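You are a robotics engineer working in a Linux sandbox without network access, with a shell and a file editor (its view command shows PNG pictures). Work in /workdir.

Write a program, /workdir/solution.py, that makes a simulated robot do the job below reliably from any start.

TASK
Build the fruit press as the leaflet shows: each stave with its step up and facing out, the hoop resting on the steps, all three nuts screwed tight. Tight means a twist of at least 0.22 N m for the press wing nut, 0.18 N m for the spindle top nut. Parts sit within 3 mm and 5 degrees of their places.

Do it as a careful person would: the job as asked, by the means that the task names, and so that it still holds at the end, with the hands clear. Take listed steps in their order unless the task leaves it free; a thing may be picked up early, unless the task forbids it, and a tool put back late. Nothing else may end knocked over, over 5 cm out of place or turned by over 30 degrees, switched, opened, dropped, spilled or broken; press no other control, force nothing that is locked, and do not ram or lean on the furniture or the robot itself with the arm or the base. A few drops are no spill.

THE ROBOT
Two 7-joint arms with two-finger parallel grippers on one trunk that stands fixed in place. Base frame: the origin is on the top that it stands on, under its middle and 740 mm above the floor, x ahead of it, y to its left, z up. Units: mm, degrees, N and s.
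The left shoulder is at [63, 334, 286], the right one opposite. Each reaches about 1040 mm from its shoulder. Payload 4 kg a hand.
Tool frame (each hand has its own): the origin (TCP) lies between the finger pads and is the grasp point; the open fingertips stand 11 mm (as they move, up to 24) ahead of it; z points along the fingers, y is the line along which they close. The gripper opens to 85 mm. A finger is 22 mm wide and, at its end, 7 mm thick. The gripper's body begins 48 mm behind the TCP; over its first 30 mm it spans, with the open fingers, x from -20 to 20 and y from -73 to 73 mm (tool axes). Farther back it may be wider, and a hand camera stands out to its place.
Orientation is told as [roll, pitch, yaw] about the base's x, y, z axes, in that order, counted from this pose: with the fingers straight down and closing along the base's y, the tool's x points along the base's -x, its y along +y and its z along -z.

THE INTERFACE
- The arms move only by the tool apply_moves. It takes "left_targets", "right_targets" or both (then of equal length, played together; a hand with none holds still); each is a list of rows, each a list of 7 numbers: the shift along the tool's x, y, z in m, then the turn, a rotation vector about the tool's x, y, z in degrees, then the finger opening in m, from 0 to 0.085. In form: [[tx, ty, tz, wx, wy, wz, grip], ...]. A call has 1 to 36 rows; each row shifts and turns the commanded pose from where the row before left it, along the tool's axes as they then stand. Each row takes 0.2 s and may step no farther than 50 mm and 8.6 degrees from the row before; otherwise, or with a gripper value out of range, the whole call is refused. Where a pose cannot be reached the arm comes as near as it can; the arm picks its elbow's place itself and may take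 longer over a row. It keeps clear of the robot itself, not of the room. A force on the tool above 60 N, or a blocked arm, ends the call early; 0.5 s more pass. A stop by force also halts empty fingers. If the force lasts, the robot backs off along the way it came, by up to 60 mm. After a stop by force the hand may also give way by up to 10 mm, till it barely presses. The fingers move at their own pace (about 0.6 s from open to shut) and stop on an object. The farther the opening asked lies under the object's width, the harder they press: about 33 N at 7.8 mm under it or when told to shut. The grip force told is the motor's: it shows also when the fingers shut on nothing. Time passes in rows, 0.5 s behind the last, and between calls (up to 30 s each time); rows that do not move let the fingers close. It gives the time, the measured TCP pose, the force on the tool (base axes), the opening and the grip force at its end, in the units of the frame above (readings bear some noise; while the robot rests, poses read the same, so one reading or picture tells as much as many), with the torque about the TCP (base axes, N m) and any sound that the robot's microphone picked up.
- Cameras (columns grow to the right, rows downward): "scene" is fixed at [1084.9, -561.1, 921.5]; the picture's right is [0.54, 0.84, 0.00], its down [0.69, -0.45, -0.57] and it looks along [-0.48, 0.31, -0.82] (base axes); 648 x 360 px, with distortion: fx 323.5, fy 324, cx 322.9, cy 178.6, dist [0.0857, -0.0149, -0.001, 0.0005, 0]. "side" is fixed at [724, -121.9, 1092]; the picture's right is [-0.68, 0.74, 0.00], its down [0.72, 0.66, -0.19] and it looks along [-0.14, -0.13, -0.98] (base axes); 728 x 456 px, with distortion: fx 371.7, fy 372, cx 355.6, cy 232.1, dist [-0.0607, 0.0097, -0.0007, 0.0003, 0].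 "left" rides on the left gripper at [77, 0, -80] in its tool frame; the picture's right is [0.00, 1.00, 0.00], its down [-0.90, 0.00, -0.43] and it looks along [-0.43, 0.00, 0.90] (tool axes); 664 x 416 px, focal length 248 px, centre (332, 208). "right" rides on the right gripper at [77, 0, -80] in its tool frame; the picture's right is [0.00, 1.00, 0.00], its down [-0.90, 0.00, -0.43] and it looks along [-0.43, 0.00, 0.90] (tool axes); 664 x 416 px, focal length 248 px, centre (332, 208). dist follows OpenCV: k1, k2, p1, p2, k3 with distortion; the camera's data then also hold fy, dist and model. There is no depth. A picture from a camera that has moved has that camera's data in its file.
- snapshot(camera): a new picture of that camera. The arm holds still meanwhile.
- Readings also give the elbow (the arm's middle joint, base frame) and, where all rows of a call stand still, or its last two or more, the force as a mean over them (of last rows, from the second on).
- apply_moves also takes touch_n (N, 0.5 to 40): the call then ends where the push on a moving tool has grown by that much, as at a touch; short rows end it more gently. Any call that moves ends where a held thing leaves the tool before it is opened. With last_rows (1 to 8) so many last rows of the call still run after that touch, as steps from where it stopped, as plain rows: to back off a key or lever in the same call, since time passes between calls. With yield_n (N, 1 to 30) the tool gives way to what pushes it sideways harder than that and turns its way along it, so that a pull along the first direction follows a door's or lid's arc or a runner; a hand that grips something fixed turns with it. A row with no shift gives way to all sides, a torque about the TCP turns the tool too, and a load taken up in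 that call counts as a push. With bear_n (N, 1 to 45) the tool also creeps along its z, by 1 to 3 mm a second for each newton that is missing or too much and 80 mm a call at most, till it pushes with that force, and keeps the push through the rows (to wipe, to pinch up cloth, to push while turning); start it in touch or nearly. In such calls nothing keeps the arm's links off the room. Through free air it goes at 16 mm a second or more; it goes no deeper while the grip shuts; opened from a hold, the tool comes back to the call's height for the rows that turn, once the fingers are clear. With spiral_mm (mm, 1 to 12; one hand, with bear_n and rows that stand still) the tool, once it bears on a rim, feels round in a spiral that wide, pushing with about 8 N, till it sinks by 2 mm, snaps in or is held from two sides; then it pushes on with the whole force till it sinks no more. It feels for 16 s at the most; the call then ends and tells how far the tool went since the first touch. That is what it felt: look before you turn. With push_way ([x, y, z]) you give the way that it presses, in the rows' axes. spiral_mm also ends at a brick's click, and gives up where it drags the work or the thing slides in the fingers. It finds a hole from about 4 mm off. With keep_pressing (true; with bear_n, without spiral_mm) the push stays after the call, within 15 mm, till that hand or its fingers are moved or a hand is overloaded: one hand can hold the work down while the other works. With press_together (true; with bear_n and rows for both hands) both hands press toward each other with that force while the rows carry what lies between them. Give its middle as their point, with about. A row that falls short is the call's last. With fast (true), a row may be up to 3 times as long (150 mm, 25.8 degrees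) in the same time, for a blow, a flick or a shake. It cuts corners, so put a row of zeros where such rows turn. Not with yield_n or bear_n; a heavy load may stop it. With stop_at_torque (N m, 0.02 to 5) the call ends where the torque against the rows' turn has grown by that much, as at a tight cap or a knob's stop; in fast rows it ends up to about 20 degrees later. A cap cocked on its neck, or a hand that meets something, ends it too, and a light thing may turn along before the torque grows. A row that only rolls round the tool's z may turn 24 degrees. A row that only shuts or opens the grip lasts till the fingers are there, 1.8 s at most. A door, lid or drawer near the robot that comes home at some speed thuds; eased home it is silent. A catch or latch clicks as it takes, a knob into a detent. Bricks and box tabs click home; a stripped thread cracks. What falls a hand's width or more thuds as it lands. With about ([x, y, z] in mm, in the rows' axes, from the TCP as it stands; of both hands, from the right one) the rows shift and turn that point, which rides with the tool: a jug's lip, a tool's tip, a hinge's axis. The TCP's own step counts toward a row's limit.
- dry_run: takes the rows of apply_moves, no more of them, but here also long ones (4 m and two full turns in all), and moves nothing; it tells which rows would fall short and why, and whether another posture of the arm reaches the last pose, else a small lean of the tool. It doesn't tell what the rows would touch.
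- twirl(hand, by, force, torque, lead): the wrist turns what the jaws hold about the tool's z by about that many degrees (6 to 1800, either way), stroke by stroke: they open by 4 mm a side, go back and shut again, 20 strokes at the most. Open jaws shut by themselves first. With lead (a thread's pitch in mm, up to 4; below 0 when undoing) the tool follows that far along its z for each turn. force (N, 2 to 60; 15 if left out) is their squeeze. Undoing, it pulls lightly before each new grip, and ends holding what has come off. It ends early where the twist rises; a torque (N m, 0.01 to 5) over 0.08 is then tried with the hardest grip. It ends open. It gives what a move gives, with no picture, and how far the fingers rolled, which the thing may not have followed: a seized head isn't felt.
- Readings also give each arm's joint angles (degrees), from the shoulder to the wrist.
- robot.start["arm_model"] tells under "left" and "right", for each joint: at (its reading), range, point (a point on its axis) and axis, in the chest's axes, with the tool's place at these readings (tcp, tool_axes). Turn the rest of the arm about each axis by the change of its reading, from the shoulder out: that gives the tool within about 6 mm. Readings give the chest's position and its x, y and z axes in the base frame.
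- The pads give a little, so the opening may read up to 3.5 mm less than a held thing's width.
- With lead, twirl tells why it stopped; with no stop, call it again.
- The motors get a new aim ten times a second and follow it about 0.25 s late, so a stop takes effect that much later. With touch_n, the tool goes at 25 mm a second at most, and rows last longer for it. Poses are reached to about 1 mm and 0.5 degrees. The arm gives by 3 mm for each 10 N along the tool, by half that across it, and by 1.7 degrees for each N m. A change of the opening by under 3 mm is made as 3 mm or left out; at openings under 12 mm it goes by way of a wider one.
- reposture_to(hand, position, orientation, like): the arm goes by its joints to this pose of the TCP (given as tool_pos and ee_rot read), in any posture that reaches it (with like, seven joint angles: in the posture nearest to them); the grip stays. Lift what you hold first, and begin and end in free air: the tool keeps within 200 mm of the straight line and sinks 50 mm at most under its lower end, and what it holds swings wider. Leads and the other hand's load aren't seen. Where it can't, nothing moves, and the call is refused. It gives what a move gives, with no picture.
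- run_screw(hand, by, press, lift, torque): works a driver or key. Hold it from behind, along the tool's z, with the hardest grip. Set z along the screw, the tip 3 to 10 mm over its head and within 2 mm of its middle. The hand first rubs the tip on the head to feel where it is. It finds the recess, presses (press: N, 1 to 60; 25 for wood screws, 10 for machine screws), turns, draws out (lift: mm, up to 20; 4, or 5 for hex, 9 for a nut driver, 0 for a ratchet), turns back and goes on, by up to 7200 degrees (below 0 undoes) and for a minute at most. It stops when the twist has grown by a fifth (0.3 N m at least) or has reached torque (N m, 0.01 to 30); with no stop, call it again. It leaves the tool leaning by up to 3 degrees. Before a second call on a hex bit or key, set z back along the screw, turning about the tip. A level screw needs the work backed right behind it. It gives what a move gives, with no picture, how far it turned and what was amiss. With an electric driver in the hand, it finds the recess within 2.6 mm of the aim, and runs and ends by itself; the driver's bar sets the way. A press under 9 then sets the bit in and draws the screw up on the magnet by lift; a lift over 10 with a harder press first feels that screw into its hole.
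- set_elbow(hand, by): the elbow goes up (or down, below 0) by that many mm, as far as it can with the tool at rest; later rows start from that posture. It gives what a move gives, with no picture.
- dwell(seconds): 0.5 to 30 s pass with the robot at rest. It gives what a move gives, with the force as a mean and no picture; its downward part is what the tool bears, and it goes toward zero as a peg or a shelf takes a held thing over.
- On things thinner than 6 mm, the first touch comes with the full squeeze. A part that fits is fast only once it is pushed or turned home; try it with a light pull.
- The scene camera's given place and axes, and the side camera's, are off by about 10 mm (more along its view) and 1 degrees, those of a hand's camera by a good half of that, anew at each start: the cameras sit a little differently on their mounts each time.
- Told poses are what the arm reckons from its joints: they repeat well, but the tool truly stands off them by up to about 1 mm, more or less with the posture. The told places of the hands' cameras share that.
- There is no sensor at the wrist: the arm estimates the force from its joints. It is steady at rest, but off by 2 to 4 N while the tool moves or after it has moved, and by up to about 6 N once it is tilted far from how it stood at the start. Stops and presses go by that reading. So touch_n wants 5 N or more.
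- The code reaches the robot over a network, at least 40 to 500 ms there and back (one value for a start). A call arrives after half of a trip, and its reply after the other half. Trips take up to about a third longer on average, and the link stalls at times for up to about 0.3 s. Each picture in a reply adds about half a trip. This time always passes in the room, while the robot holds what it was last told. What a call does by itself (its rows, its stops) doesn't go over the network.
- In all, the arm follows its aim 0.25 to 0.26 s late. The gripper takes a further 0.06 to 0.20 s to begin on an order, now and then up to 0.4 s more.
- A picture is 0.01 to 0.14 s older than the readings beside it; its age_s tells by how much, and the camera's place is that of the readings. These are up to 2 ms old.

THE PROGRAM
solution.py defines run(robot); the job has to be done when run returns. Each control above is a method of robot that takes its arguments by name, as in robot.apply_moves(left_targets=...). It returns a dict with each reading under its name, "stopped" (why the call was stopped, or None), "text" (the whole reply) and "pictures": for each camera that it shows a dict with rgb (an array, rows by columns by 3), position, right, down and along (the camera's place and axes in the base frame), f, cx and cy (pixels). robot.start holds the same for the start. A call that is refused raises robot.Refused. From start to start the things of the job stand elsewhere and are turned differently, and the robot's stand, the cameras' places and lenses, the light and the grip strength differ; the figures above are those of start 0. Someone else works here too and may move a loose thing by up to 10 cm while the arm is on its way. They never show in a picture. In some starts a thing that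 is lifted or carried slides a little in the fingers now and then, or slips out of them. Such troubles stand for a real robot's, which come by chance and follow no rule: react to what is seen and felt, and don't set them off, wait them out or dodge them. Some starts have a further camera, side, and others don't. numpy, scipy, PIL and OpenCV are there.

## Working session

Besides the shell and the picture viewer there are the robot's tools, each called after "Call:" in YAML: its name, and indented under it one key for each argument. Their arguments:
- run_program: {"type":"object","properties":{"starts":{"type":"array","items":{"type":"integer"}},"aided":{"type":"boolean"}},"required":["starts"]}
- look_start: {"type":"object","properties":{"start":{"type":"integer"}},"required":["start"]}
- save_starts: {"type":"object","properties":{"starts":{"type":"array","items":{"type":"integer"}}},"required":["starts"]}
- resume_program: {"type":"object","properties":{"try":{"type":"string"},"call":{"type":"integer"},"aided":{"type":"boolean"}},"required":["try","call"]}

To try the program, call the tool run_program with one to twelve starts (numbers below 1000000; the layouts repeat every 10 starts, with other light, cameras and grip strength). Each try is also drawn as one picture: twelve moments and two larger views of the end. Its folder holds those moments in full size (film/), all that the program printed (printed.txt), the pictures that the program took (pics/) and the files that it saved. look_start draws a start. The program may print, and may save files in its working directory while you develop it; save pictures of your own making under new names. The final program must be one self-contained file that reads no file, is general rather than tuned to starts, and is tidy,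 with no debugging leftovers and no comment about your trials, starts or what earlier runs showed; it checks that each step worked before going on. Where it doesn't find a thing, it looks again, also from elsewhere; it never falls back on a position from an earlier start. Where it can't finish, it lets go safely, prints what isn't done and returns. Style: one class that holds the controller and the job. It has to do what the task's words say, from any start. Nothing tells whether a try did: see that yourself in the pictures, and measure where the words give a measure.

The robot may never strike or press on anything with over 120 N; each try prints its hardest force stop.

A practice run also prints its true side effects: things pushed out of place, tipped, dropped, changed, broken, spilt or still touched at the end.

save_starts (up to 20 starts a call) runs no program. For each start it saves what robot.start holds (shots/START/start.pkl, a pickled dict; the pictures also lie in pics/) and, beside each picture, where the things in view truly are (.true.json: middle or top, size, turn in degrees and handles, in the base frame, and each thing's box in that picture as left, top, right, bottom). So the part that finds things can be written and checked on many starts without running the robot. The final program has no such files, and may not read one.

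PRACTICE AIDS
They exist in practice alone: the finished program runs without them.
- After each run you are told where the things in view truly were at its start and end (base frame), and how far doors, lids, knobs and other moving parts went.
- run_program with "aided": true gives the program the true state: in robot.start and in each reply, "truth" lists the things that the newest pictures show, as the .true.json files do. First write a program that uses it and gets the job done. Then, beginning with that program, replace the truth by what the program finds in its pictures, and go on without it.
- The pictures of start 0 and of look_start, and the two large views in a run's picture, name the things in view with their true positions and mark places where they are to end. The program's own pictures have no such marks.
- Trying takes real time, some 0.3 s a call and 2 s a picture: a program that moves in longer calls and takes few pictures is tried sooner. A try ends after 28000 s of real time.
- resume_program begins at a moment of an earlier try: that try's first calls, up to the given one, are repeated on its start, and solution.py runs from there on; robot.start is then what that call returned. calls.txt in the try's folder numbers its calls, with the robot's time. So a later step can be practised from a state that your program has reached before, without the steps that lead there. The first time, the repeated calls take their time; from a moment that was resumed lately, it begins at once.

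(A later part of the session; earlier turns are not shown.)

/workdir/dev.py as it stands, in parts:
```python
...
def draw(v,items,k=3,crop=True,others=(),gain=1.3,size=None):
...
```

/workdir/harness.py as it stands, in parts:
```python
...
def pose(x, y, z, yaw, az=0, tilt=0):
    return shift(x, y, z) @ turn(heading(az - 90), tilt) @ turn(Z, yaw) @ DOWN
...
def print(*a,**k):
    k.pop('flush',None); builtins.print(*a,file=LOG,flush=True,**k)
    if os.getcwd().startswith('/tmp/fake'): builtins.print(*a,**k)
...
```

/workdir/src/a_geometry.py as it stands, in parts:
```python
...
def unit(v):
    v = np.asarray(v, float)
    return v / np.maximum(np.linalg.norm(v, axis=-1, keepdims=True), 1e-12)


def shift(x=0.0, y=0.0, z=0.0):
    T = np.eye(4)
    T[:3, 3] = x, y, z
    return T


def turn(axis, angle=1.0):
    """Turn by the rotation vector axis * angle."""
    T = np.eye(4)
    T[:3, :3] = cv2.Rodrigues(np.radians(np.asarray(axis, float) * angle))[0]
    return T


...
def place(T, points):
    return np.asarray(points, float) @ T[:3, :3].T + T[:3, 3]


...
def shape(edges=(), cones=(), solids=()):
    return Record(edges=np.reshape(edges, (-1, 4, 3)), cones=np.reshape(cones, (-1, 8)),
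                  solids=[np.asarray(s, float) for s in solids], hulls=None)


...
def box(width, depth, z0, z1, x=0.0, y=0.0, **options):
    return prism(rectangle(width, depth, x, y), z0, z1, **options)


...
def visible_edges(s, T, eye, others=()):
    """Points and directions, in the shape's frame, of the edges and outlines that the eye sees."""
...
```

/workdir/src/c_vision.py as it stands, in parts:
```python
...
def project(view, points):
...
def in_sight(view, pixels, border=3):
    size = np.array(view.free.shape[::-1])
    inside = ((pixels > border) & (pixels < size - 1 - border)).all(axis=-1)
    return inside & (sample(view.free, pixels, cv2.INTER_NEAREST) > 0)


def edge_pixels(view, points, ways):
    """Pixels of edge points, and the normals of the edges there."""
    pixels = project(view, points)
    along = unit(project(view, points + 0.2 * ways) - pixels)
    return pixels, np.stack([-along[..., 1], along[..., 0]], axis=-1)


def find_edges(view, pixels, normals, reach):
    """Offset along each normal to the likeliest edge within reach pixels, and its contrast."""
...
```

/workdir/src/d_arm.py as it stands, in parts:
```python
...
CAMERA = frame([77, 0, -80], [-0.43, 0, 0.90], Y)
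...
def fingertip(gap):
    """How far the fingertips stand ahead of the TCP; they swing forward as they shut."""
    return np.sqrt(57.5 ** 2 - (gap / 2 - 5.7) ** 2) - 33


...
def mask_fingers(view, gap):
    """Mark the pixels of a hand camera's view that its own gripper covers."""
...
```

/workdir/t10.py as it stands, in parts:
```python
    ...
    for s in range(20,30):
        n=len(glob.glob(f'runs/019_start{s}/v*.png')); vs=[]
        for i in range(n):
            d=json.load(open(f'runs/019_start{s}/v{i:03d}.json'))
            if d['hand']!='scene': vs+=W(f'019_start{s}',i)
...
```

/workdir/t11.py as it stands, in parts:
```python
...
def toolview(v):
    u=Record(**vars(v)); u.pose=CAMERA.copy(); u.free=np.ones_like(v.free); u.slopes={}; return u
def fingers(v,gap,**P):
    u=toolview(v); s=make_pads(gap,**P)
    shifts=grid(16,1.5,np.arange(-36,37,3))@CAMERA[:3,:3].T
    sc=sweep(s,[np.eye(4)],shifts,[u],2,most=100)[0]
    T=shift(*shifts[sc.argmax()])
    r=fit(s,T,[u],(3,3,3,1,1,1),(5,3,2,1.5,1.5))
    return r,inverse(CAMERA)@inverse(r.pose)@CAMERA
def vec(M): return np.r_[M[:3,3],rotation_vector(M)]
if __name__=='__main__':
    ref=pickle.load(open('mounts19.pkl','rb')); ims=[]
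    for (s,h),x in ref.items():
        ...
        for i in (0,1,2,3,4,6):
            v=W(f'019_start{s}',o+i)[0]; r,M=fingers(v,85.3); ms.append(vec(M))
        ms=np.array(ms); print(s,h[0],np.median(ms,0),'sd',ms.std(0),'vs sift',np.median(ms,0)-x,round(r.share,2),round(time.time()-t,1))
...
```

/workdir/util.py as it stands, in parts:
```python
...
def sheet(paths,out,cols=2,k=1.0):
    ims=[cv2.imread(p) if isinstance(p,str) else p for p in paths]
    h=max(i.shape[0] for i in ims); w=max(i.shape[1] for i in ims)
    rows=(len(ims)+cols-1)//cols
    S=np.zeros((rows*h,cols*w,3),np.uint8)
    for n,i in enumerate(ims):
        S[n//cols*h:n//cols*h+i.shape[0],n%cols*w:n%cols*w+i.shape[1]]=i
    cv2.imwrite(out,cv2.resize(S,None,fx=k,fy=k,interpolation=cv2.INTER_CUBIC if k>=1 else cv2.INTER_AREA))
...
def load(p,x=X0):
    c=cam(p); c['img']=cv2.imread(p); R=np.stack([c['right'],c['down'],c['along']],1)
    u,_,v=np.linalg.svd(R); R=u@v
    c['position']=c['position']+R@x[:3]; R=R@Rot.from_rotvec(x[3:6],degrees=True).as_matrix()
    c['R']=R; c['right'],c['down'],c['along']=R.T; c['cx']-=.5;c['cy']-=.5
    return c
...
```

```bash
cd /workdir && for f in e5 e6 e7 e9 e10 e11; do echo "=== $f"; cat exp/$f.py; done; cat fake.py
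```

```text
=== e5
from scipy.optimize import linear_sum_assignment
def run(robot):
    d=Dev(robot); d.world0(); d.openings['right']=34; d.n=36
    if type(robot).__name__=='Fake':
        d.aims={'left':pose(330,380,400,60),'right':shift(529.8,-132.1,260.2)@turn(Z,-139.7)@turn(Y,-19.6)@DOWN}; robot.jump(d.aims); d.readings=robot.reply()
    d.ring.pose=d.base.pose@shift(z=PAN_FLOOR)
    order=(18,90,162,54,126,198,270,342,234,306)
    picks=np.array([d.rate_grips('right',s,[s.pose],30)[0] for s in d.staves])
    keep=[s.pose for s in d.staves]; sets=[]
    for s,a in zip(d.staves,order):
        s.pose=d.ring.pose@slot_pose(a); sets.append(d.rate_grips('right',s,[s.pose],95)[0])
    for s,p in zip(d.staves,keep): s.pose=p
    both=np.array(sets)[:,None]+picks[None]; best=both.max(2); print(best)
    for slot,k in zip(*linear_sum_assignment(np.exp(-np.maximum(best,-30)/2))):
            s=d.staves[k]; angle=order[slot]; grip=s.grips[int(both[slot,k].argmax())]
            print('stave',s.pose[:2,3],'slot',angle,'grip',show(grip.pose@DOWN),best[slot,k])
            d.travel(shift(z=55)@s.pose@grip.pose,grip.opening); v=d.look()
            d.refit(s,[v],(2,2,0,.5,.5,1))
            if not d.take(s,grip,30): return
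            goal=d.ring.pose@slot_pose(angle)
            d.travel(d.carry_to(shift(z=110)@goal),then=[d.carry_to(goal)])
            d.slide(d.carry_to(shift(z=27)@goal)); v=d.look()
            d.refit(d.ring,[v],(1,1,0,0,0,1))
            if d.refit(s,[v],(1.5,.7,.5,.5,1,.5),axes=d.tool()): s.in_hand=inverse(d.tool())@s.pose
            goal=d.ring.pose@slot_pose(angle)
            ok=d.lower(goal,17); print('   LOWERED',ok,show(inverse(goal)@s.pose))
            if not ok: return
            d.let_go(grip.opening,45); s.pose=goal
            d.save('stave')

    if not bring(d,d.hoop,lambda:[d.ring.pose@shift(z=STAVE_STEP)],95,24,14,[d.ring]): return
    if not bring(d,d.plunger,lambda:[d.ring.pose],185,122,114,[d.hoop]): return
    if not bring(d,d.beam,lambda:[d.base.pose@shift(z=POST_SHOULDER)],55,44,36,[d.base]): return
=== e6
def run(robot):
    d=Dev(robot); d.world0()
    d.hand='left'; d.travel(pose(330,380,400,60)); d.hand='right'
    for (x,y),yaws in [((468,-347),(100,180,260)),((172,-380),(20,100,180))]:
        for yaw in yaws:
            T=within_reach(d.arms['right'],pose(x,y,75,yaw)[None],NEAREST,FARTHEST)[0]
            try: d.travel(T); d.look()
            except RuntimeError as e: print(e)
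    if not bring(d,d.beam,lambda:[d.base.pose@shift(z=POST_SHOULDER)],55,44,36,[d.base]): return
    T=d.aim; d.call('reposture_to',hand='right',position=T[:3,3].tolist(),orientation=Rotation.from_matrix((T@DOWN)[:3,:3]).as_euler("ZYX",degrees=True)[::-1].tolist(),like=d.reading('joint angles').tolist()); d.save('end')
=== e7
def run(robot):
    d=Dev(robot); d.world0(); d.restore(12,31)
    d.beam.pose=d.base.pose@shift(z=POST_SHOULDER)
    for nut,x in zip(d.nuts,(-POST_X,POST_X)):
        r=bring(d,nut,lambda:[d.base.pose@shift(x,0,POST_SHOULDER+BEAM_HEIGHT)@T for T in spun(30,180)],45,30,17,[d.base],False)
        if not r: return
        goal,grip=r
        d.slide(d.carry_to(shift(z=21)@goal)); d.slide(d.carry_to(goal),touch_n=6,speed=20); print('NUT AT',show(inverse(goal)@nut.pose)); d.look(); d.save('touch')
        if x<0:
            sense=1
            for i in range(6):
                way=np.array([d.aim@turn(Z,a) for a in range(15,181,15)])
                if leeway(d.arms[d.hand],track(d.arms[d.hand],d.reading('joint angles'),way)).min()<2:
                    d.held=None; d.set_fingers(grip.opening); d.play(np.array([d.aim@turn(Z,-a) for a in range(20,181,20)])); d.look(); d.set_fingers(0)
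                    way=np.array([d.aim@turn(Z,a) for a in range(15,181,15)])
                d.play(way,bear_n=5,stop_at_torque=.25); d.aims[d.hand]=shift(z=d.tool()[2,3]-d.aim[2,3])@d.aim
        else:
            d.held=None; d.call('twirl',hand=d.hand,by=720,force=30,lead=1.25,torque=0.3); d.aims[d.hand]=d.tool(); d.look()
        d.let_go(grip.opening,40); nut.pose=shift(z=10)@goal; d.look(); d.save('turned')
=== e9
def run(robot):
    d=Dev(robot); d.world0(); d.restore(12,31)
    d.beam.pose=d.base.pose@shift(z=POST_SHOULDER)
    for nut,x in zip(d.nuts[:1],(-POST_X,POST_X)):
        r=bring(d,nut,lambda:[d.base.pose@shift(x,0,POST_SHOULDER+BEAM_HEIGHT)@T for T in spun(30,180)],45,30,17,[d.base],False)
        if not r: return
        goal,grip=r
        d.slide(d.carry_to(shift(z=21)@goal)); d.slide(d.carry_to(goal),touch_n=6,speed=20); print('NUT AT',show(inverse(goal)@nut.pose)); d.save('touch')
        def height():
            v=d.look(); rs=[fit(nut.shape,goal@shift(z=z)@turn(Z,a),[v],(.5,.5,2,1,1,8),(3,2,1.5),d.others(nut)) for z in (0,3,6) for a in range(0,180,15)]
            r=max(rs,key=lambda r:r.share); print('   HEIGHT',round(r.share,2),show(inverse(goal)@r.pose)); return inverse(goal)@r.pose
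        d.held=None
        def roll(a,step,**o): return d.play(np.array([d.aim@turn(Z,b) for b in np.linspace(0,a,int(np.ceil(abs(a)/step))+1)[1:]]),**o)
        if leeway(d.arms[d.hand],track(d.arms[d.hand],d.reading('joint angles'),[d.aim@turn(Z,a) for a in range(10,181,10)])).min()<2:
            d.set_fingers(grip.opening); roll(-180,23); d.squeeze(42)
        h=7
        for i in range(20):
            if h>1.5: ok=roll(180,23,stop_at_torque=.35)
            else:
                for k in range(12):
                    ok=roll(15,3,stop_at_torque=.3)
                    if not ok or abs(d.reading('ft_torque')[2])>.6: ok=False; break
            if not ok: break
            d.play([d.aim],grip.opening); d.play([shift(z=-.625)@d.aim]); roll(-180,23)
            h=height()[2,3]; d.squeeze(42)
        d.call('dwell',seconds=1); d.set_fingers(grip.opening); height(); d.save('tight')
        for t in (.2,.35):
            d.call('twirl',hand=d.hand,by=60,force=30,lead=1.25,torque=t); d.aims[d.hand]=d.tool(); d.openings[d.hand]=float(d.reading('finger_gap')); height()
        d.slide(shift(z=40)@d.aim); nut.pose=goal@height(); d.save('turned')
    top=lambda z:[d.beam.pose@shift(z=z)]
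    r=bring(d,d.bar,lambda:top(SQUARE_FOOT),45,32,26,[d.beam])
    if not r: return
    nut=d.top_nut
    r=bring(d,nut,lambda:top(SQUARE_FOOT+BAR_HEIGHT),45,24,14,[d.bar],False)
    if not r: return
    goal,grip=r
    d.slide(d.carry_to(shift(z=17)@goal)); d.slide(d.carry_to(goal),touch_n=6,speed=20); print('NUT AT',show(inverse(goal)@nut.pose)); d.save('touch')
    d.held=None
    for by in (720,1800,1800):
        r=d.call('twirl',hand=d.hand,by=by,force=20,lead=1.25,torque=.28); d.aims[d.hand]=d.tool(); d.openings[d.hand]=float(d.reading('finger_gap'))
        v=d.look(); r=max([fit(nut.shape,goal@shift(z=z),[v],(.5,.5,2,1,1,0),(3,2,1.5),d.others(nut)) for z in (0,3,6)],key=lambda r:r.share); print('   HEIGHT',round(r.share,2),show(inverse(goal)@r.pose))
    d.slide(shift(z=40)@d.aim); d.look()
=== e10
def run(robot):
    d=Dev(robot); d.world0(); d.restore(12,31)
    d.beam.pose=d.base.pose@shift(z=POST_SHOULDER)
    top=lambda z:[d.beam.pose@shift(z=z)]
    take0=d.take
    def take(part,grip,lift):
        for i in range(3):
            P=part.pose
            ok=take0(part,grip,lift); d.call('dwell',seconds=.5)
            if ok and d.reading('finger_force')>10: return True
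            print('LOST'); d.held=None; part.pose=P; d.set_fingers(grip.opening); d.refit(part,[d.look()],(4,4,1,3,3,6),(8,5,3,2,1.5))
    d.take=take
    r=bring(d,d.bar,lambda:top(SQUARE_FOOT),45,32,26,[d.beam])
    if not r: return
    nut=d.top_nut
    r=bring(d,nut,lambda:top(SQUARE_FOOT+BAR_HEIGHT),45,24,14,[d.bar],False)
    if not r: return
    goal,grip=r
    d.slide(d.carry_to(shift(z=17)@goal)); d.slide(d.carry_to(goal),touch_n=6,speed=20); print('NUT AT',show(inverse(goal)@nut.pose)); d.save('touch')
    d.held=None
    def height():
        v=d.look(); r=max([fit(nut.shape,goal@shift(z=z),[v],(.5,.5,2,1,1,0),(3,2,1.5),d.others(nut)) for z in (0,3,6)],key=lambda r:r.share); print('   HEIGHT',round(r.share,2),show(inverse(goal)@r.pose))
    def rolled(T,a,step): return [T@turn(Z,b) for b in np.linspace(0,a,int(np.ceil(abs(a)/step))+1)[1:]]
    start=d.aim
    if leeway(d.arms[d.hand],track(d.arms[d.hand],d.reading('joint angles'),rolled(d.aim,180,10))).min()<2:
        d.set_fingers(grip.opening); d.play(rolled(d.aim,-180,23)); d.squeeze(27); start=d.aim
    for i in range(20):
        ok=d.play(rolled(d.aim,180,15),stop_at_torque=.3)
        if not ok: break
        start=shift(z=-.625)@start; T=shift(z=-.625)@d.aim
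        way=[d.aim,T,*rolled(T,-180,23)]
        if i%3==2:
            d.play(way,grip.opening); height(); d.squeeze(27)
        else: d.play([*way,way[-1]],[grip.opening]*len(way)+[16])
    d.call('dwell',seconds=1); d.set_fingers(grip.opening); height(); d.save('tight')
    for t in (.3,):
        d.call('twirl',hand=d.hand,by=90,force=30,lead=1.25,torque=t); d.aims[d.hand]=d.tool(); d.openings[d.hand]=float(d.reading('finger_gap')); height()
    d.slide(shift(z=40)@d.aim); d.look()
=== e11
def run(robot):
    d=Dev(robot); d.world0(); m=d.restore(16,73); grip=m['grip']; nut=d.top_nut
    print('aim vs tool',apart(d.aim,d.tool()))
    if max(apart(d.aim,d.tool()))>1.2: d.aims[d.hand]=d.tool()
    nut.pose=d.tool()@nut.in_hand
    v=d.look(); d.refit(d.beam,[v],(2,2,0,0,0,1)); d.bar.pose=d.beam.pose@shift(z=SQUARE_FOOT)
    if d.refit(nut,[v],(1,.5,.4,1,2,1),axes=d.tool()): nut.in_hand=inverse(d.tool())@nut.pose
    goal=shift(*place(d.beam.pose,(0,0,SQUARE_FOOT+BAR_HEIGHT)))@turn(Z,bearing(nut.pose[:3,0]))
    d.slide(d.carry_to(shift(z=17)@goal)); d.slide(d.carry_to(goal),touch_n=6,speed=20); print('NUT AT',show(inverse(goal)@nut.pose)); d.save('touch')
    for radius in (1.2,2,2.8):
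        if (inverse(goal)@nut.pose)[2,3]<12: break
        pressed=shift(z=-1.5)@d.aim
        d.play([pressed]+[shift(*radius*min(1,.4+a/600)*heading(a))@pressed for a in range(0,720,40)]+[pressed])
        d.slide(d.carry_to(goal),touch_n=6,speed=20); print('NUT AT',show(inverse(goal)@nut.pose))
    d.look()
    if (inverse(goal)@nut.pose)[2,3]>12: return
    d.held=None
    def height():
        v=d.look(); r=max([fit(nut.shape,goal@shift(z=z),[v],(.5,.5,2,1,1,0),(3,2,1.5),d.others(nut)) for z in (0,3,6)],key=lambda r:r.share); print('   HEIGHT',round(r.share,2),show(inverse(goal)@r.pose))
    def rolled(T,a,step): return [T@turn(Z,b) for b in np.linspace(0,a,int(np.ceil(abs(a)/step))+1)[1:]]
    if leeway(d.arms[d.hand],track(d.arms[d.hand],d.reading('joint angles'),rolled(d.aim,180,10))).min()<2:
        print('no room')
    for i in range(16):
        ok=d.play(rolled(d.aim,180,15),stop_at_torque=.3)
        if not ok or d.reading('finger_force')<10: break
        T=shift(z=-.625)@d.aim
        way=[d.aim,T,*rolled(T,-180,23)]
        if i%3==0:
            d.play(way,grip.opening); height(); d.squeeze(27)
        else: d.play([*way,way[-1]],[grip.opening]*len(way)+[16])
    d.call('dwell',seconds=1); d.set_fingers(grip.opening); height(); d.save('tight')
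    for t in (.3,):
        d.call('twirl',hand=d.hand,by=90,force=30,lead=1.25,torque=t); d.aims[d.hand]=d.tool(); d.openings[d.hand]=float(d.reading('finger_gap')); height()
    d.slide(shift(z=40)@d.aim); d.look()
"""kinematics-only stand-in for the robot, to catch mistakes before a try"""
import sys, pickle, os, numpy as np
os.makedirs('/tmp/fake',exist_ok=True); os.chdir('/tmp/fake')
sys.path.insert(0,'/workdir'); import solution as S
from scipy.spatial.transform import Rotation
class Fake:
    Refused=ValueError; width=20
    def __init__(s,n):
        s.start=pickle.load(open(f'/workdir/shots/{n}/start.pkl','rb')); s.r=dict(s.start)
        s.arm={h:S.make_arm(s.start,h) for h in S.HANDS}; s.q={h:np.array(s.start[h+'_joint angles']) for h in S.HANDS}
        s.T={h:S.arm_chain(s.arm[h],s.q[h][None])[0][0] for h in S.HANDS}; s.t=0
    def reply(s,text=''):
        r=dict(s.r); r['text']=text; r['clock']=round(s.t,1); r['stopped']=None
        for h in S.HANDS:
            T=S.arm_chain(s.arm[h],s.q[h][None])[0][0]; r[h+'_tool_pos']=T[:3,3].tolist(); r[h+'_joint angles']=s.q[h].tolist()
            r[h+'_ee_rot']=Rotation.from_matrix((T@S.DOWN)[:3,:3]).as_euler('xyz',degrees=True).tolist()
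        return r
    def apply_moves(s,**k):
        for h in S.HANDS:
            rows=k.get(h+'_targets',[]); assert len(rows)<=36
            for r in rows:
                assert np.linalg.norm(r[:3])<=.05 and (np.linalg.norm(r[3:6])<=8.6 or (abs(r[5])<=24 and np.abs(r[:5]).max()<1e-6)) and 0<=r[6]<=.085,r
                s.T[h]=s.T[h]@S.shift(*np.array(r[:3])*1000)@S.turn(r[3:6]); s.q[h]=S.follow(s.arm[h],s.q[h][None],s.T[h][None],3)[0]; s.r[h+'_finger_gap']=max(r[6]*1000,s.width if r[6]*1000<s.width-3 else 0); s.r[h+'_finger_force']=33 if r[6]*1000<s.width-3 else 0; s.t+=.2
                if S.leeway(s.arm[h],s.q[h][None])[0]<0: print('   !! leeway',s.q[h])
        s.t+=.7; return s.reply()
    def set_elbow(s,hand,by): s.q[hand]=S.elbow_up(s.arm[hand],s.T[hand][None])[0]; return s.reply()
    def reposture_to(s,hand,position,orientation,like):
        s.T[hand]=S.shift(*position)@S.turn(S.Z,orientation[2])@S.turn(S.Y,orientation[1])@S.turn(S.X,orientation[0])@S.DOWN; s.q[hand]=S.follow(s.arm[hand],np.array([like]),s.T[hand][None],6)[0]; return s.reply()
    def jump(s,aims):
        for h,T in aims.items(): s.T[h]=T; s.q[h]=S.elbow_up(s.arm[h],T[None])[0]
    def snapshot(s,camera):
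        P=dict(s.start['pictures'][camera])
        if camera in S.HANDS:
            C=s.T[camera]@S.CAMERA; P.update(position=C[:3,3],right=C[:3,0],down=C[:3,1],along=C[:3,2],rgb=P['rgb']*0)
        return {'pictures':{camera:P},'text':'','stopped':None}
    def __getattr__(s,n): return lambda **k:s.reply()
if __name__=='__main__': S.run(Fake(int(sys.argv[1]) if len(sys.argv)>1 else 0))
```

```bash
cd /workdir && ls runs && cat > t12.py <<'EOF'
from t11 import *
vs=[W(15,i)[0] for i in range(0,8)]
for v in vs: print(v.name,v.hand,v.state[v.hand+'_finger_gap'])
v=W('019_start21',1)[0]; u=W('019_start21',5)[0]; w=W('019_start25',16)[0]
ims=[]
for x in (v,u,w):
    im=np.clip(x.rgb[215:416,150:520,::-1]*1.8,0,255).astype('u1'); ims.append(cv2.resize(im,None,fx=3,fy=3,interpolation=cv2.INTER_CUBIC))
sheet(ims,'v/a.png',1)
EOF
python t12.py
```

```text
002_start0
003_start0
004_start0
005_start0
006_start0
007_start0
008_start0
009_start0
010_start0
011_start0
012_start0
013_start0
014_start0
015_start0
016_start0
017_start0
018_start0
019_start20
019_start21
019_start22
019_start23
019_start24
019_start25
019_start26
019_start27
019_start28
019_start29
/workdir/runs/015_start0/v000.png right 56.4
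/workdir/runs/015_start0/v001.png right 42.1
/workdir/runs/015_start0/v002.png right 42.1
/workdir/runs/015_start0/v003.png right 85.3
/workdir/runs/015_start0/v004.png right 85.3
/workdir/runs/015_start0/v005.png right 56.4
/workdir/runs/015_start0/v006.png right 41.6
/workdir/runs/015_start0/v007.png right 41.6
```

View /workdir/v/a.png

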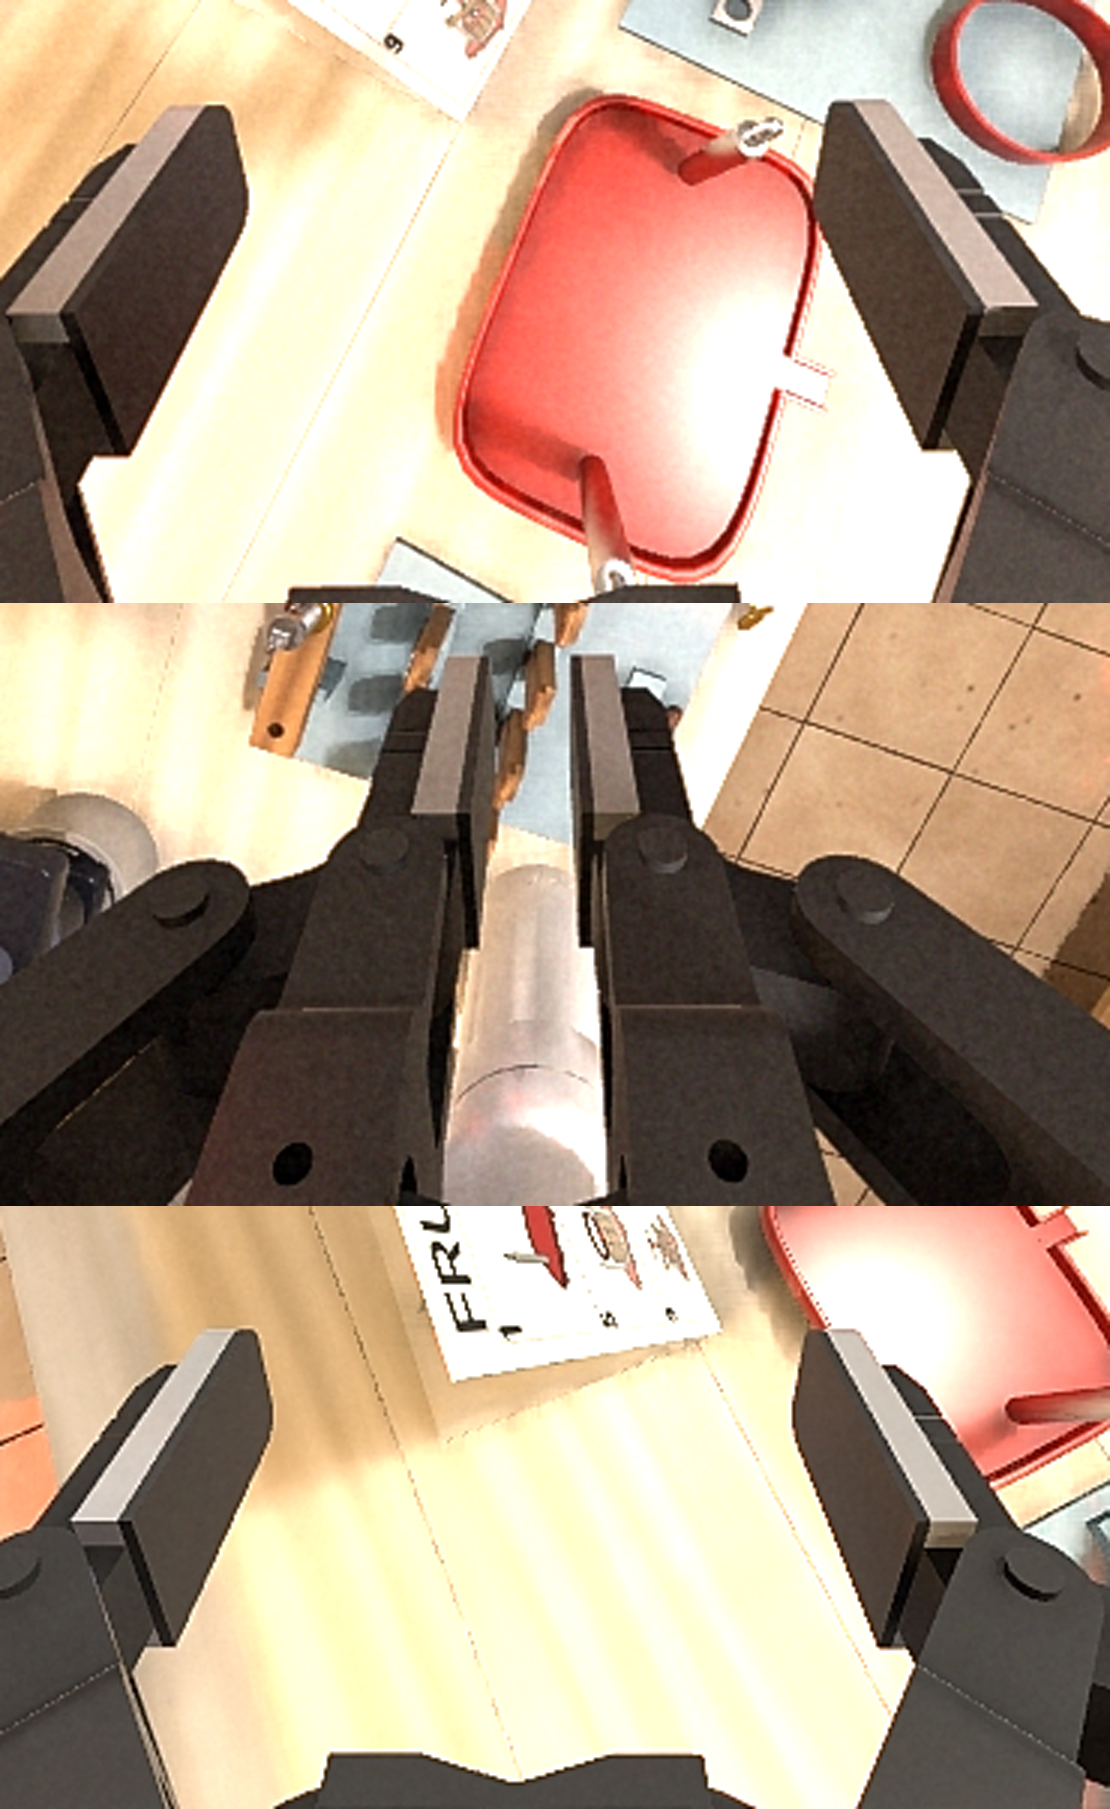

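```bash
cd /workdir && python - <<'EOF'
import json,glob
t=json.load(open('runs/019_start21/truth.json'))
for x in t: print(x)
for r in (12,13,14,15,16,17,18):
    d=glob.glob(f'runs/{r:03d}_*')[0]
    print(r,[(int(f[-8:-5]),json.load(open(f))['hand'][0],json.load(open(f))['state'][json.load(open(f))['hand']+'_finger_gap']) for f in sorted(glob.glob(d+'/v*.json')) if json.load(open(f))['state'][json.load(open(f))['hand']+'_finger_gap']>80])
EOF
```

```text
{'name': 'fruit press base', 'centre': [559.0, -176.0, 102.0], 'size': [223.0, 186.0, 203.0], 'yaw': 3.0, 'tilt': 0, 'foot_top_z': [0.0, 203.0]}
{'name': 'slotted foot ring', 'centre': [835.0, -156.0, 17.0], 'size': [191.0, 122.0, 17.0], 'yaw': -2.0, 'tilt': 0, 'foot_top_z': [8.0, 25.0]}
{'name': 'oak press stave', 'centre': [161.0, -260.0, 59.0], 'size': [24.0, 12.0, 102.0], 'yaw': 0.0, 'tilt': 0, 'foot_top_z': [8.0, 110.0]}
{'name': 'oak press stave', 'centre': [213.0, -260.0, 59.0], 'size': [24.0, 12.0, 102.0], 'yaw': 0.0, 'tilt': 0, 'foot_top_z': [8.0, 110.0]}
{'name': 'oak press stave', 'centre': [265.0, -260.0, 59.0], 'size': [24.0, 12.0, 102.0], 'yaw': 0.0, 'tilt': 0, 'foot_top_z': [8.0, 110.0]}
{'name': 'oak press stave', 'centre': [317.0, -260.0, 59.0], 'size': [24.0, 12.0, 102.0], 'yaw': 0.0, 'tilt': 0, 'foot_top_z': [8.0, 110.0]}
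{'name': 'oak press stave', 'centre': [369.0, -260.0, 59.0], 'size': [24.0, 12.0, 102.0], 'yaw': 0.0, 'tilt': 0, 'foot_top_z': [8.0, 110.0]}
{'name': 'oak press stave', 'centre': [161.0, -190.0, 59.0], 'size': [24.0, 12.0, 102.0], 'yaw': 0.0, 'tilt': 0, 'foot_top_z': [8.0, 110.0]}
{'name': 'oak press stave', 'centre': [213.0, -190.0, 59.0], 'size': [24.0, 12.0, 102.0], 'yaw': 0.0, 'tilt': 0, 'foot_top_z': [8.0, 110.0]}
{'name': 'oak press stave', 'centre': [265.0, -190.0, 59.0], 'size': [24.0, 12.0, 102.0], 'yaw': 0.0, 'tilt': 0, 'foot_top_z': [8.0, 110.0]}
{'name': 'oak press stave', 'centre': [317.0, -190.0, 59.0], 'size': [24.0, 12.0, 102.0], 'yaw': 0.0, 'tilt': 0, 'foot_top_z': [8.0, 110.0]}
{'name': 'oak press stave', 'centre': [369.0, -190.0, 59.0], 'size': [24.0, 12.0, 102.0], 'yaw': 0.0, 'tilt': 0, 'foot_top_z': [8.0, 110.0]}
{'name': 'press basket hoop', 'centre': [789.0, -335.0, 21.0], 'size': [112.0, 112.0, 26.0], 'yaw': 160.0, 'tilt': 0, 'foot_top_z': [8.0, 34.0]}
{'name': 'pressing plunger', 'centre': [929.0, -269.0, 54.0], 'size': [79.0, 79.0, 92.0], 'yaw': -2.0, 'tilt': 0, 'foot_top_z': [8.0, 100.0]}
{'name': 'press beam with spindle', 'centre': [265.0, -118.0, 75.0], 'size': [196.0, 28.0, 129.0], 'yaw': 0.0, 'tilt': 0, 'foot_top_z': [11.0, 140.0]}
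{'name': 'press turning bar', 'centre': [197.0, -352.0, 14.0], 'size': [130.0, 28.0, 12.0], 'yaw': -9.0, 'tilt': 0, 'foot_top_z': [8.0, 20.0]}
12 [(0, 'r', 85.3), (1, 'r', 85.3), (2, 'r', 85.3), (3, 'r', 85.3), (4, 'r', 85.3), (5, 'r', 85.3)]
13 []
14 [(3, 'r', 85.3), (4, 'r', 85.3), (16, 'r', 85.3), (17, 'r', 85.3), (21, 'r', 85.3), (22, 'r', 85.3), (26, 'r', 85.3), (27, 'r', 85.3)]
15 [(3, 'r', 85.3), (4, 'r', 85.3)]
16 []
17 []
18 []
```

```bash
cd /workdir && cat > t13.py <<'EOF'
from t11 import *
def make_pads(gap,t=1.4,th=5.6,L=36.5,w=22.,dz=0.,dg=0.,dx=0.,wi=22.,dzi=0.,Li=36.5):
    tip=fingertip(gap)+dz; y=gap/2+dg; E=[]
    for s in (1,-1):
        c=[(w/2+dx,s*(y+t),tip),(w/2+dx,s*(y+t+th),tip),(w/2+dx,s*(y+t+th),tip-L),(w/2+dx,s*(y+t),tip-L)]
        for (a,b),n in zip(zip(c,c[1:]+c[:1]),(6,30,6,30)):
            a,b=np.array(a),np.array(b); u=unit(b-a); E+=[(p,u,X,X) for p in np.linspace(a+u*1.2,b-u*1.2,n)]
        if gap>40:
            E+=[(p,X,X,X) for p in np.linspace((dx+7,s*y,tip+dzi),(dx-7,s*y,tip+dzi),10)]
            E+=[(p,Z,X,X) for p in np.linspace((dx-wi/2,s*y,tip-4),(dx-wi/2,s*y,tip-L+2),25)]
            E+=[(p,Y,X,X) for p in np.linspace((dx-wi/2,s*(y+1),tip-Li),(dx-wi/2,s*(y+3),tip-Li),3)]
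    return shape(E,solids=[box(1,1,900,901).solids[0]])
def gn(model,x,prior,reaches=(4,3,2,1.5,1.5,1.2),pr=False):
    """model(x)-> list of (view, points, ways) with constant counts"""
    x=np.array(x,float); x0=x.copy(); prior=np.array(prior,float)
    for reach in reaches:
        cur=model(x); J=[]; 
        px=[edge_pixels(v,p,w) for v,p,w in cur]
        ok=[in_sight(v,q[0]) for (v,_,_),q in zip(cur,px)]
        oc=[find_edges(v,q[0][k],q[1][k],reach) for (v,_,_),q,k in zip(cur,px,ok)]
        off=np.concatenate([o for o,c in oc]); con=np.concatenate([c for o,c in oc])
        for i in range(len(x)):
            y=x.copy(); y[i]+=1e-3*prior[i]
            J.append(np.concatenate([((project(v,p)-q[0])*q[1]).sum(1)[k] for (v,p,w),q,k in zip(model(y),px,ok)])/1e-3)
        J=np.array(J).T; trust=con**2/(con**2+9); step=np.zeros(len(x))
        for sc in (.6,.4,.3,.3):
            w=trust/(1+((off-J@step)/(sc*reach))**2)**2*9
            N=J.T*w@J+np.eye(len(x)); step=np.linalg.solve(N,J.T@(w*off)-(x-x0)/np.maximum(prior,1e-9))
        x=x+step*prior
    r=off-J@step
    return x,np.sqrt(np.diag(np.linalg.inv(N)))*prior,np.mean(trust*np.exp(-(r/.8)**2)),np.median(np.abs(r))
def mount(x): return shift(*x[:3])@turn(x[3:6])
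def posed(v,P):
    u=Record(**vars(v)); u.pose=P; return u
def things_of(s):
    T=json.load(open(f'runs/019_start{s}/truth.json')); at=lambda t,z=0:shift(*t['centre'][:2],z)@turn(Z,t['yaw']); out=[]
    for t in T:
        n=t['name']; z=t['foot_top_z'][0]
        if t['tilt']>0: continue
        if 'base' in n: out.append(('base',SH['base'],at(t)@shift(0,10.5)))
        for k in ('ring','stave','hoop','plunger'):
            if k in n.split(): out.append((k,SH[k],at(t,z)))
        if 'beam' in n: out.append(('beam',SH['beam'],at(t,53.6)))
    return out
SH={k:f() for k,f in dict(base=make_base,ring=make_ring,stave=make_stave,hoop=make_hoop,plunger=make_plunger,beam=make_beam).items()}
def setviews(s,h):
    n=len(glob.glob(f'runs/019_start{s}/v*.png')); vs=[]
    for i in range(n):
        d=json.load(open(f'runs/019_start{s}/v{i:03d}.json'))
        if d['hand']==h: vs+=W(f'019_start{s}',i)
    return vs
def gap(v): return v.state[v.hand+'_finger_gap']
def remount(v,M):
    v.pose=v.told@M; v.free[:]=1; mask_fingers(v,gap(v)); v.slopes={}
if __name__=='__main__':
    ref=pickle.load(open('mounts19.pkl','rb')); out={}
    for (s,h),xs in ref.items():
        vs=setviews(s,h); th=things_of(s)
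        x=np.median([vec(fingers(v,85.3)[1]) for v in vs[:3]],axis=0); x0=x.copy()
        x[3:]=xs[3:]
        for reaches in ((10,7),(5,3),(2,1.5,1.2)):
            for v in vs: remount(v,mount(x))
            E=[]
            for v in vs:
                pw=[(visible_edges(S,T,v.pose[:3,3],[(a,b) for _,a,b in th if b is not T]),T) for _,S,T in th]
                E.append((np.concatenate([place(T,p) for (p,w),T in pw]),np.concatenate([w@T[:3,:3].T for (p,w),T in pw])))
            model=lambda y:[(posed(v,v.told@mount(y)),p@turn(Z,y[9])[:3,:3].T+y[6:9],w) for v,(p,w) in zip(vs,E)]
            y,sd,share,med=gn(model,np.r_[x,0,0,0,0] if reaches[0]==10 else y,(10,10,10,1,1,1,.1,.1,.1,.001),reaches); x=y[:6]
        out[s,h]=x; print(s,h[0],len(vs),x,y[6:9],'share',round(share,2),round(med,2),'sift-',xs-x,'pads-',x0-x)
    pickle.dump(out,open('mounts_true.pkl','wb'))
EOF
time python t13.py
```

```text
20 r 14 [-5.65  3.68 15.68  0.27 -0.58  0.01] [-0.2   0.67 -0.11] share 0.53 0.43 sift- [-0.28  0.12  1.51  0.05 -0.   -0.03] pads- [ 2.57 -0.61  0.65 -0.68 -1.    0.23]
20 l 9 [ 3.6   2.11  0.86  0.38 -0.15 -0.42] [-0.93 -1.07 -1.24] share 0.51 0.45 sift- [-0.59  1.69  1.76  0.24  0.02  0.23] pads- [-0.54  0.09  1.01 -0.38 -0.06  0.2 ]
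21 r 14 [2.5  4.75 6.68 0.08 0.01 0.34] [0.4  0.22 0.13] share 0.59 0.38 sift- [-0.44 -5.03  3.59 -0.5   0.07 -0.01] pads- [-3.47  0.79 -0.86  0.38  1.43 -0.48]
21 l 9 [-1.56 -2.21 -0.35  0.28  0.16 -0.02] [-0.46 -0.37 -0.15] share 0.6 0.36 sift- [ 0.03 -0.32 -0.3  -0.03 -0.01  0.06] pads- [ 3.03 -0.44  1.03 -0.18 -1.36  0.57]
22 r 14 [ 1.25 -2.04 20.84 -0.06  0.32  0.04] [ 1.52  0.78 -0.91] share 0.41 0.6 sift- [-1.51  2.3   1.18  0.34  0.1   0.07] pads- [ 1.02  2.06  0.28  0.19 -0.29  0.11]
23 r 14 [-6.72 -1.61  3.78 -0.28  0.47 -0.12] [ 1.58  0.45 -1.01] share 0.46 0.52 sift- [-1.24  2.    1.72  0.35  0.04  0.12] pads- [-2.52  2.6  -0.27  0.32  1.1  -0.4 ]
23 l 9 [ 1.41 -7.96 -6.3  -0.05 -0.15 -0.2 ] [ 0.42  0.55 -1.19] share 0.59 0.37 sift- [ 0.96  1.75 -0.6   0.24 -0.15  0.03] pads- [ 0.32  1.35 -1.    0.56  0.02  0.01]
24 r 14 [ 7.05  1.55  6.05 -0.06  0.27 -0.78] [ 0.88  0.07 -0.21] share 0.49 0.48 sift- [ 0.   -1.    1.61 -0.06 -0.05 -0.02] pads- [ 4.18  0.69  0.74 -0.32 -1.48  0.76]
25 r 14 [ 1.22 -2.17 -2.62 -0.07 -0.08 -0.14] [ 0.75  0.2  -1.15] share 0.57 0.39 sift- [ 0.2   2.05 -0.05  0.23 -0.04  0.01] pads- [-3.44  0.75 -1.01  0.17  1.41 -0.69]
25 l 9 [ 2.33 -1.39 -3.49 -0.42 -0.09  0.1 ] [ 0.05  0.16 -0.92] share 0.61 0.32 sift- [ 0.62  1.33 -0.32  0.2  -0.08 -0.02] pads- [ 3.92  1.75 -0.14  0.59 -1.44  0.5 ]
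26 r 12 [-1.28  6.08  5.14  0.21 -0.42  0.2 ] [-0.15 -0.08 -1.28] share 0.57 0.39 sift- [ 0.02  0.3   0.58  0.03 -0.01 -0.03] pads- [-3.67 -0.01  0.22 -0.17  1.49 -0.44]
26 l 11 [-0.5   4.62 -6.   -0.28 -0.25 -0.11] [-0.2  -0.41 -0.26] share 0.54 0.4 sift- [ 0.31  0.19  0.    0.03 -0.05 -0.01] pads- [-2.06  0.04  1.61 -0.16  0.88 -0.2 ]
27 r 14 [-1.21 -2.42  1.89  0.45 -0.29 -0.07] [ 1.35  0.78 -0.95] share 0.55 0.42 sift- [-0.8   1.93 -0.32  0.27  0.01  0.05] pads- [-0.52  0.13 -1.05 -0.21  0.18 -0.1 ]
27 l 9 [ 0.85  4.09 12.42 -0.24  0.42 -0.46] [ 0.35  0.5  -1.05] share 0.58 0.37 sift- [ 0.08 -0.25  0.79 -0.04 -0.04  0.06] pads- [-3.07 -0.5   0.23 -0.09  1.31 -0.31]
28 r 14 [-4.62  6.17  2.17 -0.03  0.4  -0.32] [ 0.34  0.97 -0.13] share 0.53 0.41 sift- [-0.18  0.02  0.73  0.03 -0.01  0.06] pads- [ 3.69  0.13  0.05 -0.01 -1.56  0.51]
29 r 12 [-1.14  1.91 24.29  0.33  0.17 -0.22] [ 0.86 -0.19  0.01] share 0.5 0.45 sift- [ 0.25  0.32 -0.35  0.03 -0.03  0.01] pads- [ 2.4   0.06 -0.06  0.19 -1.18  0.24]
29 l 11 [-1.79  0.49 -5.56 -0.23  0.33  0.12] [-0.09  0.21 -0.3 ] share 0.66 0.29 sift- [ 0.49 -0.36  1.48 -0.05 -0.07  0.03] pads- [-3.87  0.07  2.05  0.34  1.22 -1.21]
real	0m50.608s
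user	0m48.492s
sys	0m1.575s
```

```bash
cd /workdir && cat > t14.py <<'EOF'
from t13 import *
ref=pickle.load(open('mounts_true.pkl','rb'))
names=['t','th','L','dz','dg','dx','wi','dzi','Li']; x0=[1.4,5.6,36.5,0,0,0,22,0,36.5]
def PW(g,P):
    e=make_pads(g,**dict(zip(names,P))).edges; return e[:,0],e[:,1]
sets={k:[toolview(v) for v in setviews(*k)[:7] if gap(v)>80][:4] for k in ref}
def model(y):
    p,w=PW(85.3,y[:9]); out=[]
    for i,(k,vs) in enumerate(sets.items()):
        P=CAMERA@mount(ref[k]+y[9+6*i:15+6*i])
        out+=[(posed(v,P),p,w) for v in vs]
    return out
y=np.r_[x0,np.zeros(6*17)]
y,sd,share,med=gn(model,y,[2]*9+[1e-4]*102,(5,3,2)); print(dict(zip(names,y[:9].round(2))),share,med)
y,sd,share,med=gn(model,y,[2]*9+[.1,.1,.1,.02,.02,.02]*17,(3,2,1.5,1.2)); print(dict(zip(names,y[:9].round(2))),sd[:9],share,med)
print(y[9:].reshape(-1,6))
ims=[]
for i in (0,2,9):
    k=list(sets)[i]; v=posed(sets[k][1],CAMERA@mount(ref[k]+y[9+6*i:15+6*i]))
    ims.append(draw(v,[(make_pads(85.3,**dict(zip(names,y[:9]))),np.eye(4))],4,gain=1.6))
sheet(ims,'v/a.png',1)
EOF
time python t14.py
```

```text
{'t': np.float64(2.1), 'th': np.float64(5.23), 'L': np.float64(34.23), 'dz': np.float64(-2.22), 'dg': np.float64(-0.38), 'dx': np.float64(-0.17), 'wi': np.float64(19.53), 'dzi': np.float64(1.46), 'Li': np.float64(35.39)} 0.4887027354029345 0.5622384382050843
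{'t': np.float64(1.53), 'th': np.float64(5.22), 'L': np.float64(34.48), 'dz': np.float64(-2.14), 'dg': np.float64(0.4), 'dx': np.float64(-0.29), 'wi': np.float64(21.96), 'dzi': np.float64(3.14), 'Li': np.float64(34.53)} [0.03 0.01 0.08 0.21 0.11 0.16 0.14 0.05 0.09] 0.8980063548052919 0.09613540358958982
[[-0.1  -0.17  0.21  0.02 -0.01 -0.  ]
 [-0.64 -0.13  0.29  0.02 -0.03  0.06]
 [-0.05 -0.11 -0.48  0.02  0.01  0.05]
 [-0.38 -0.65  0.74  0.05 -0.01  0.03]
 [ 0.46  0.68 -0.04 -0.01  0.01 -0.03]
 [ 0.19  1.28 -0.28 -0.05  0.02  0.02]
 [ 0.25  0.24 -0.3  -0.01  0.   -0.02]
 [ 0.44  0.32 -0.01  0.    0.03  0.02]
 [ 0.34 -0.12 -0.94 -0.01 -0.01 -0.08]
 [ 0.29  0.23 -0.04 -0.   -0.01 -0.06]
 [-0.21 -0.21 -0.16  0.02 -0.    0.01]
 [ 0.08 -0.25  0.97  0.04  0.01  0.01]
 [-0.03  0.47 -0.9  -0.03  0.    0.01]
 [-0.09 -0.77  0.11  0.03  0.01  0.04]
 [-0.07 -0.23  0.11  0.04 -0.01 -0.  ]
 [-0.08 -0.3   0.31  0.02 -0.01  0.01]
 [ 0.15 -0.31  0.42  0.04  0.02  0.04]]
real	0m8.692s
user	0m8.400s
sys	0m0.602s
```

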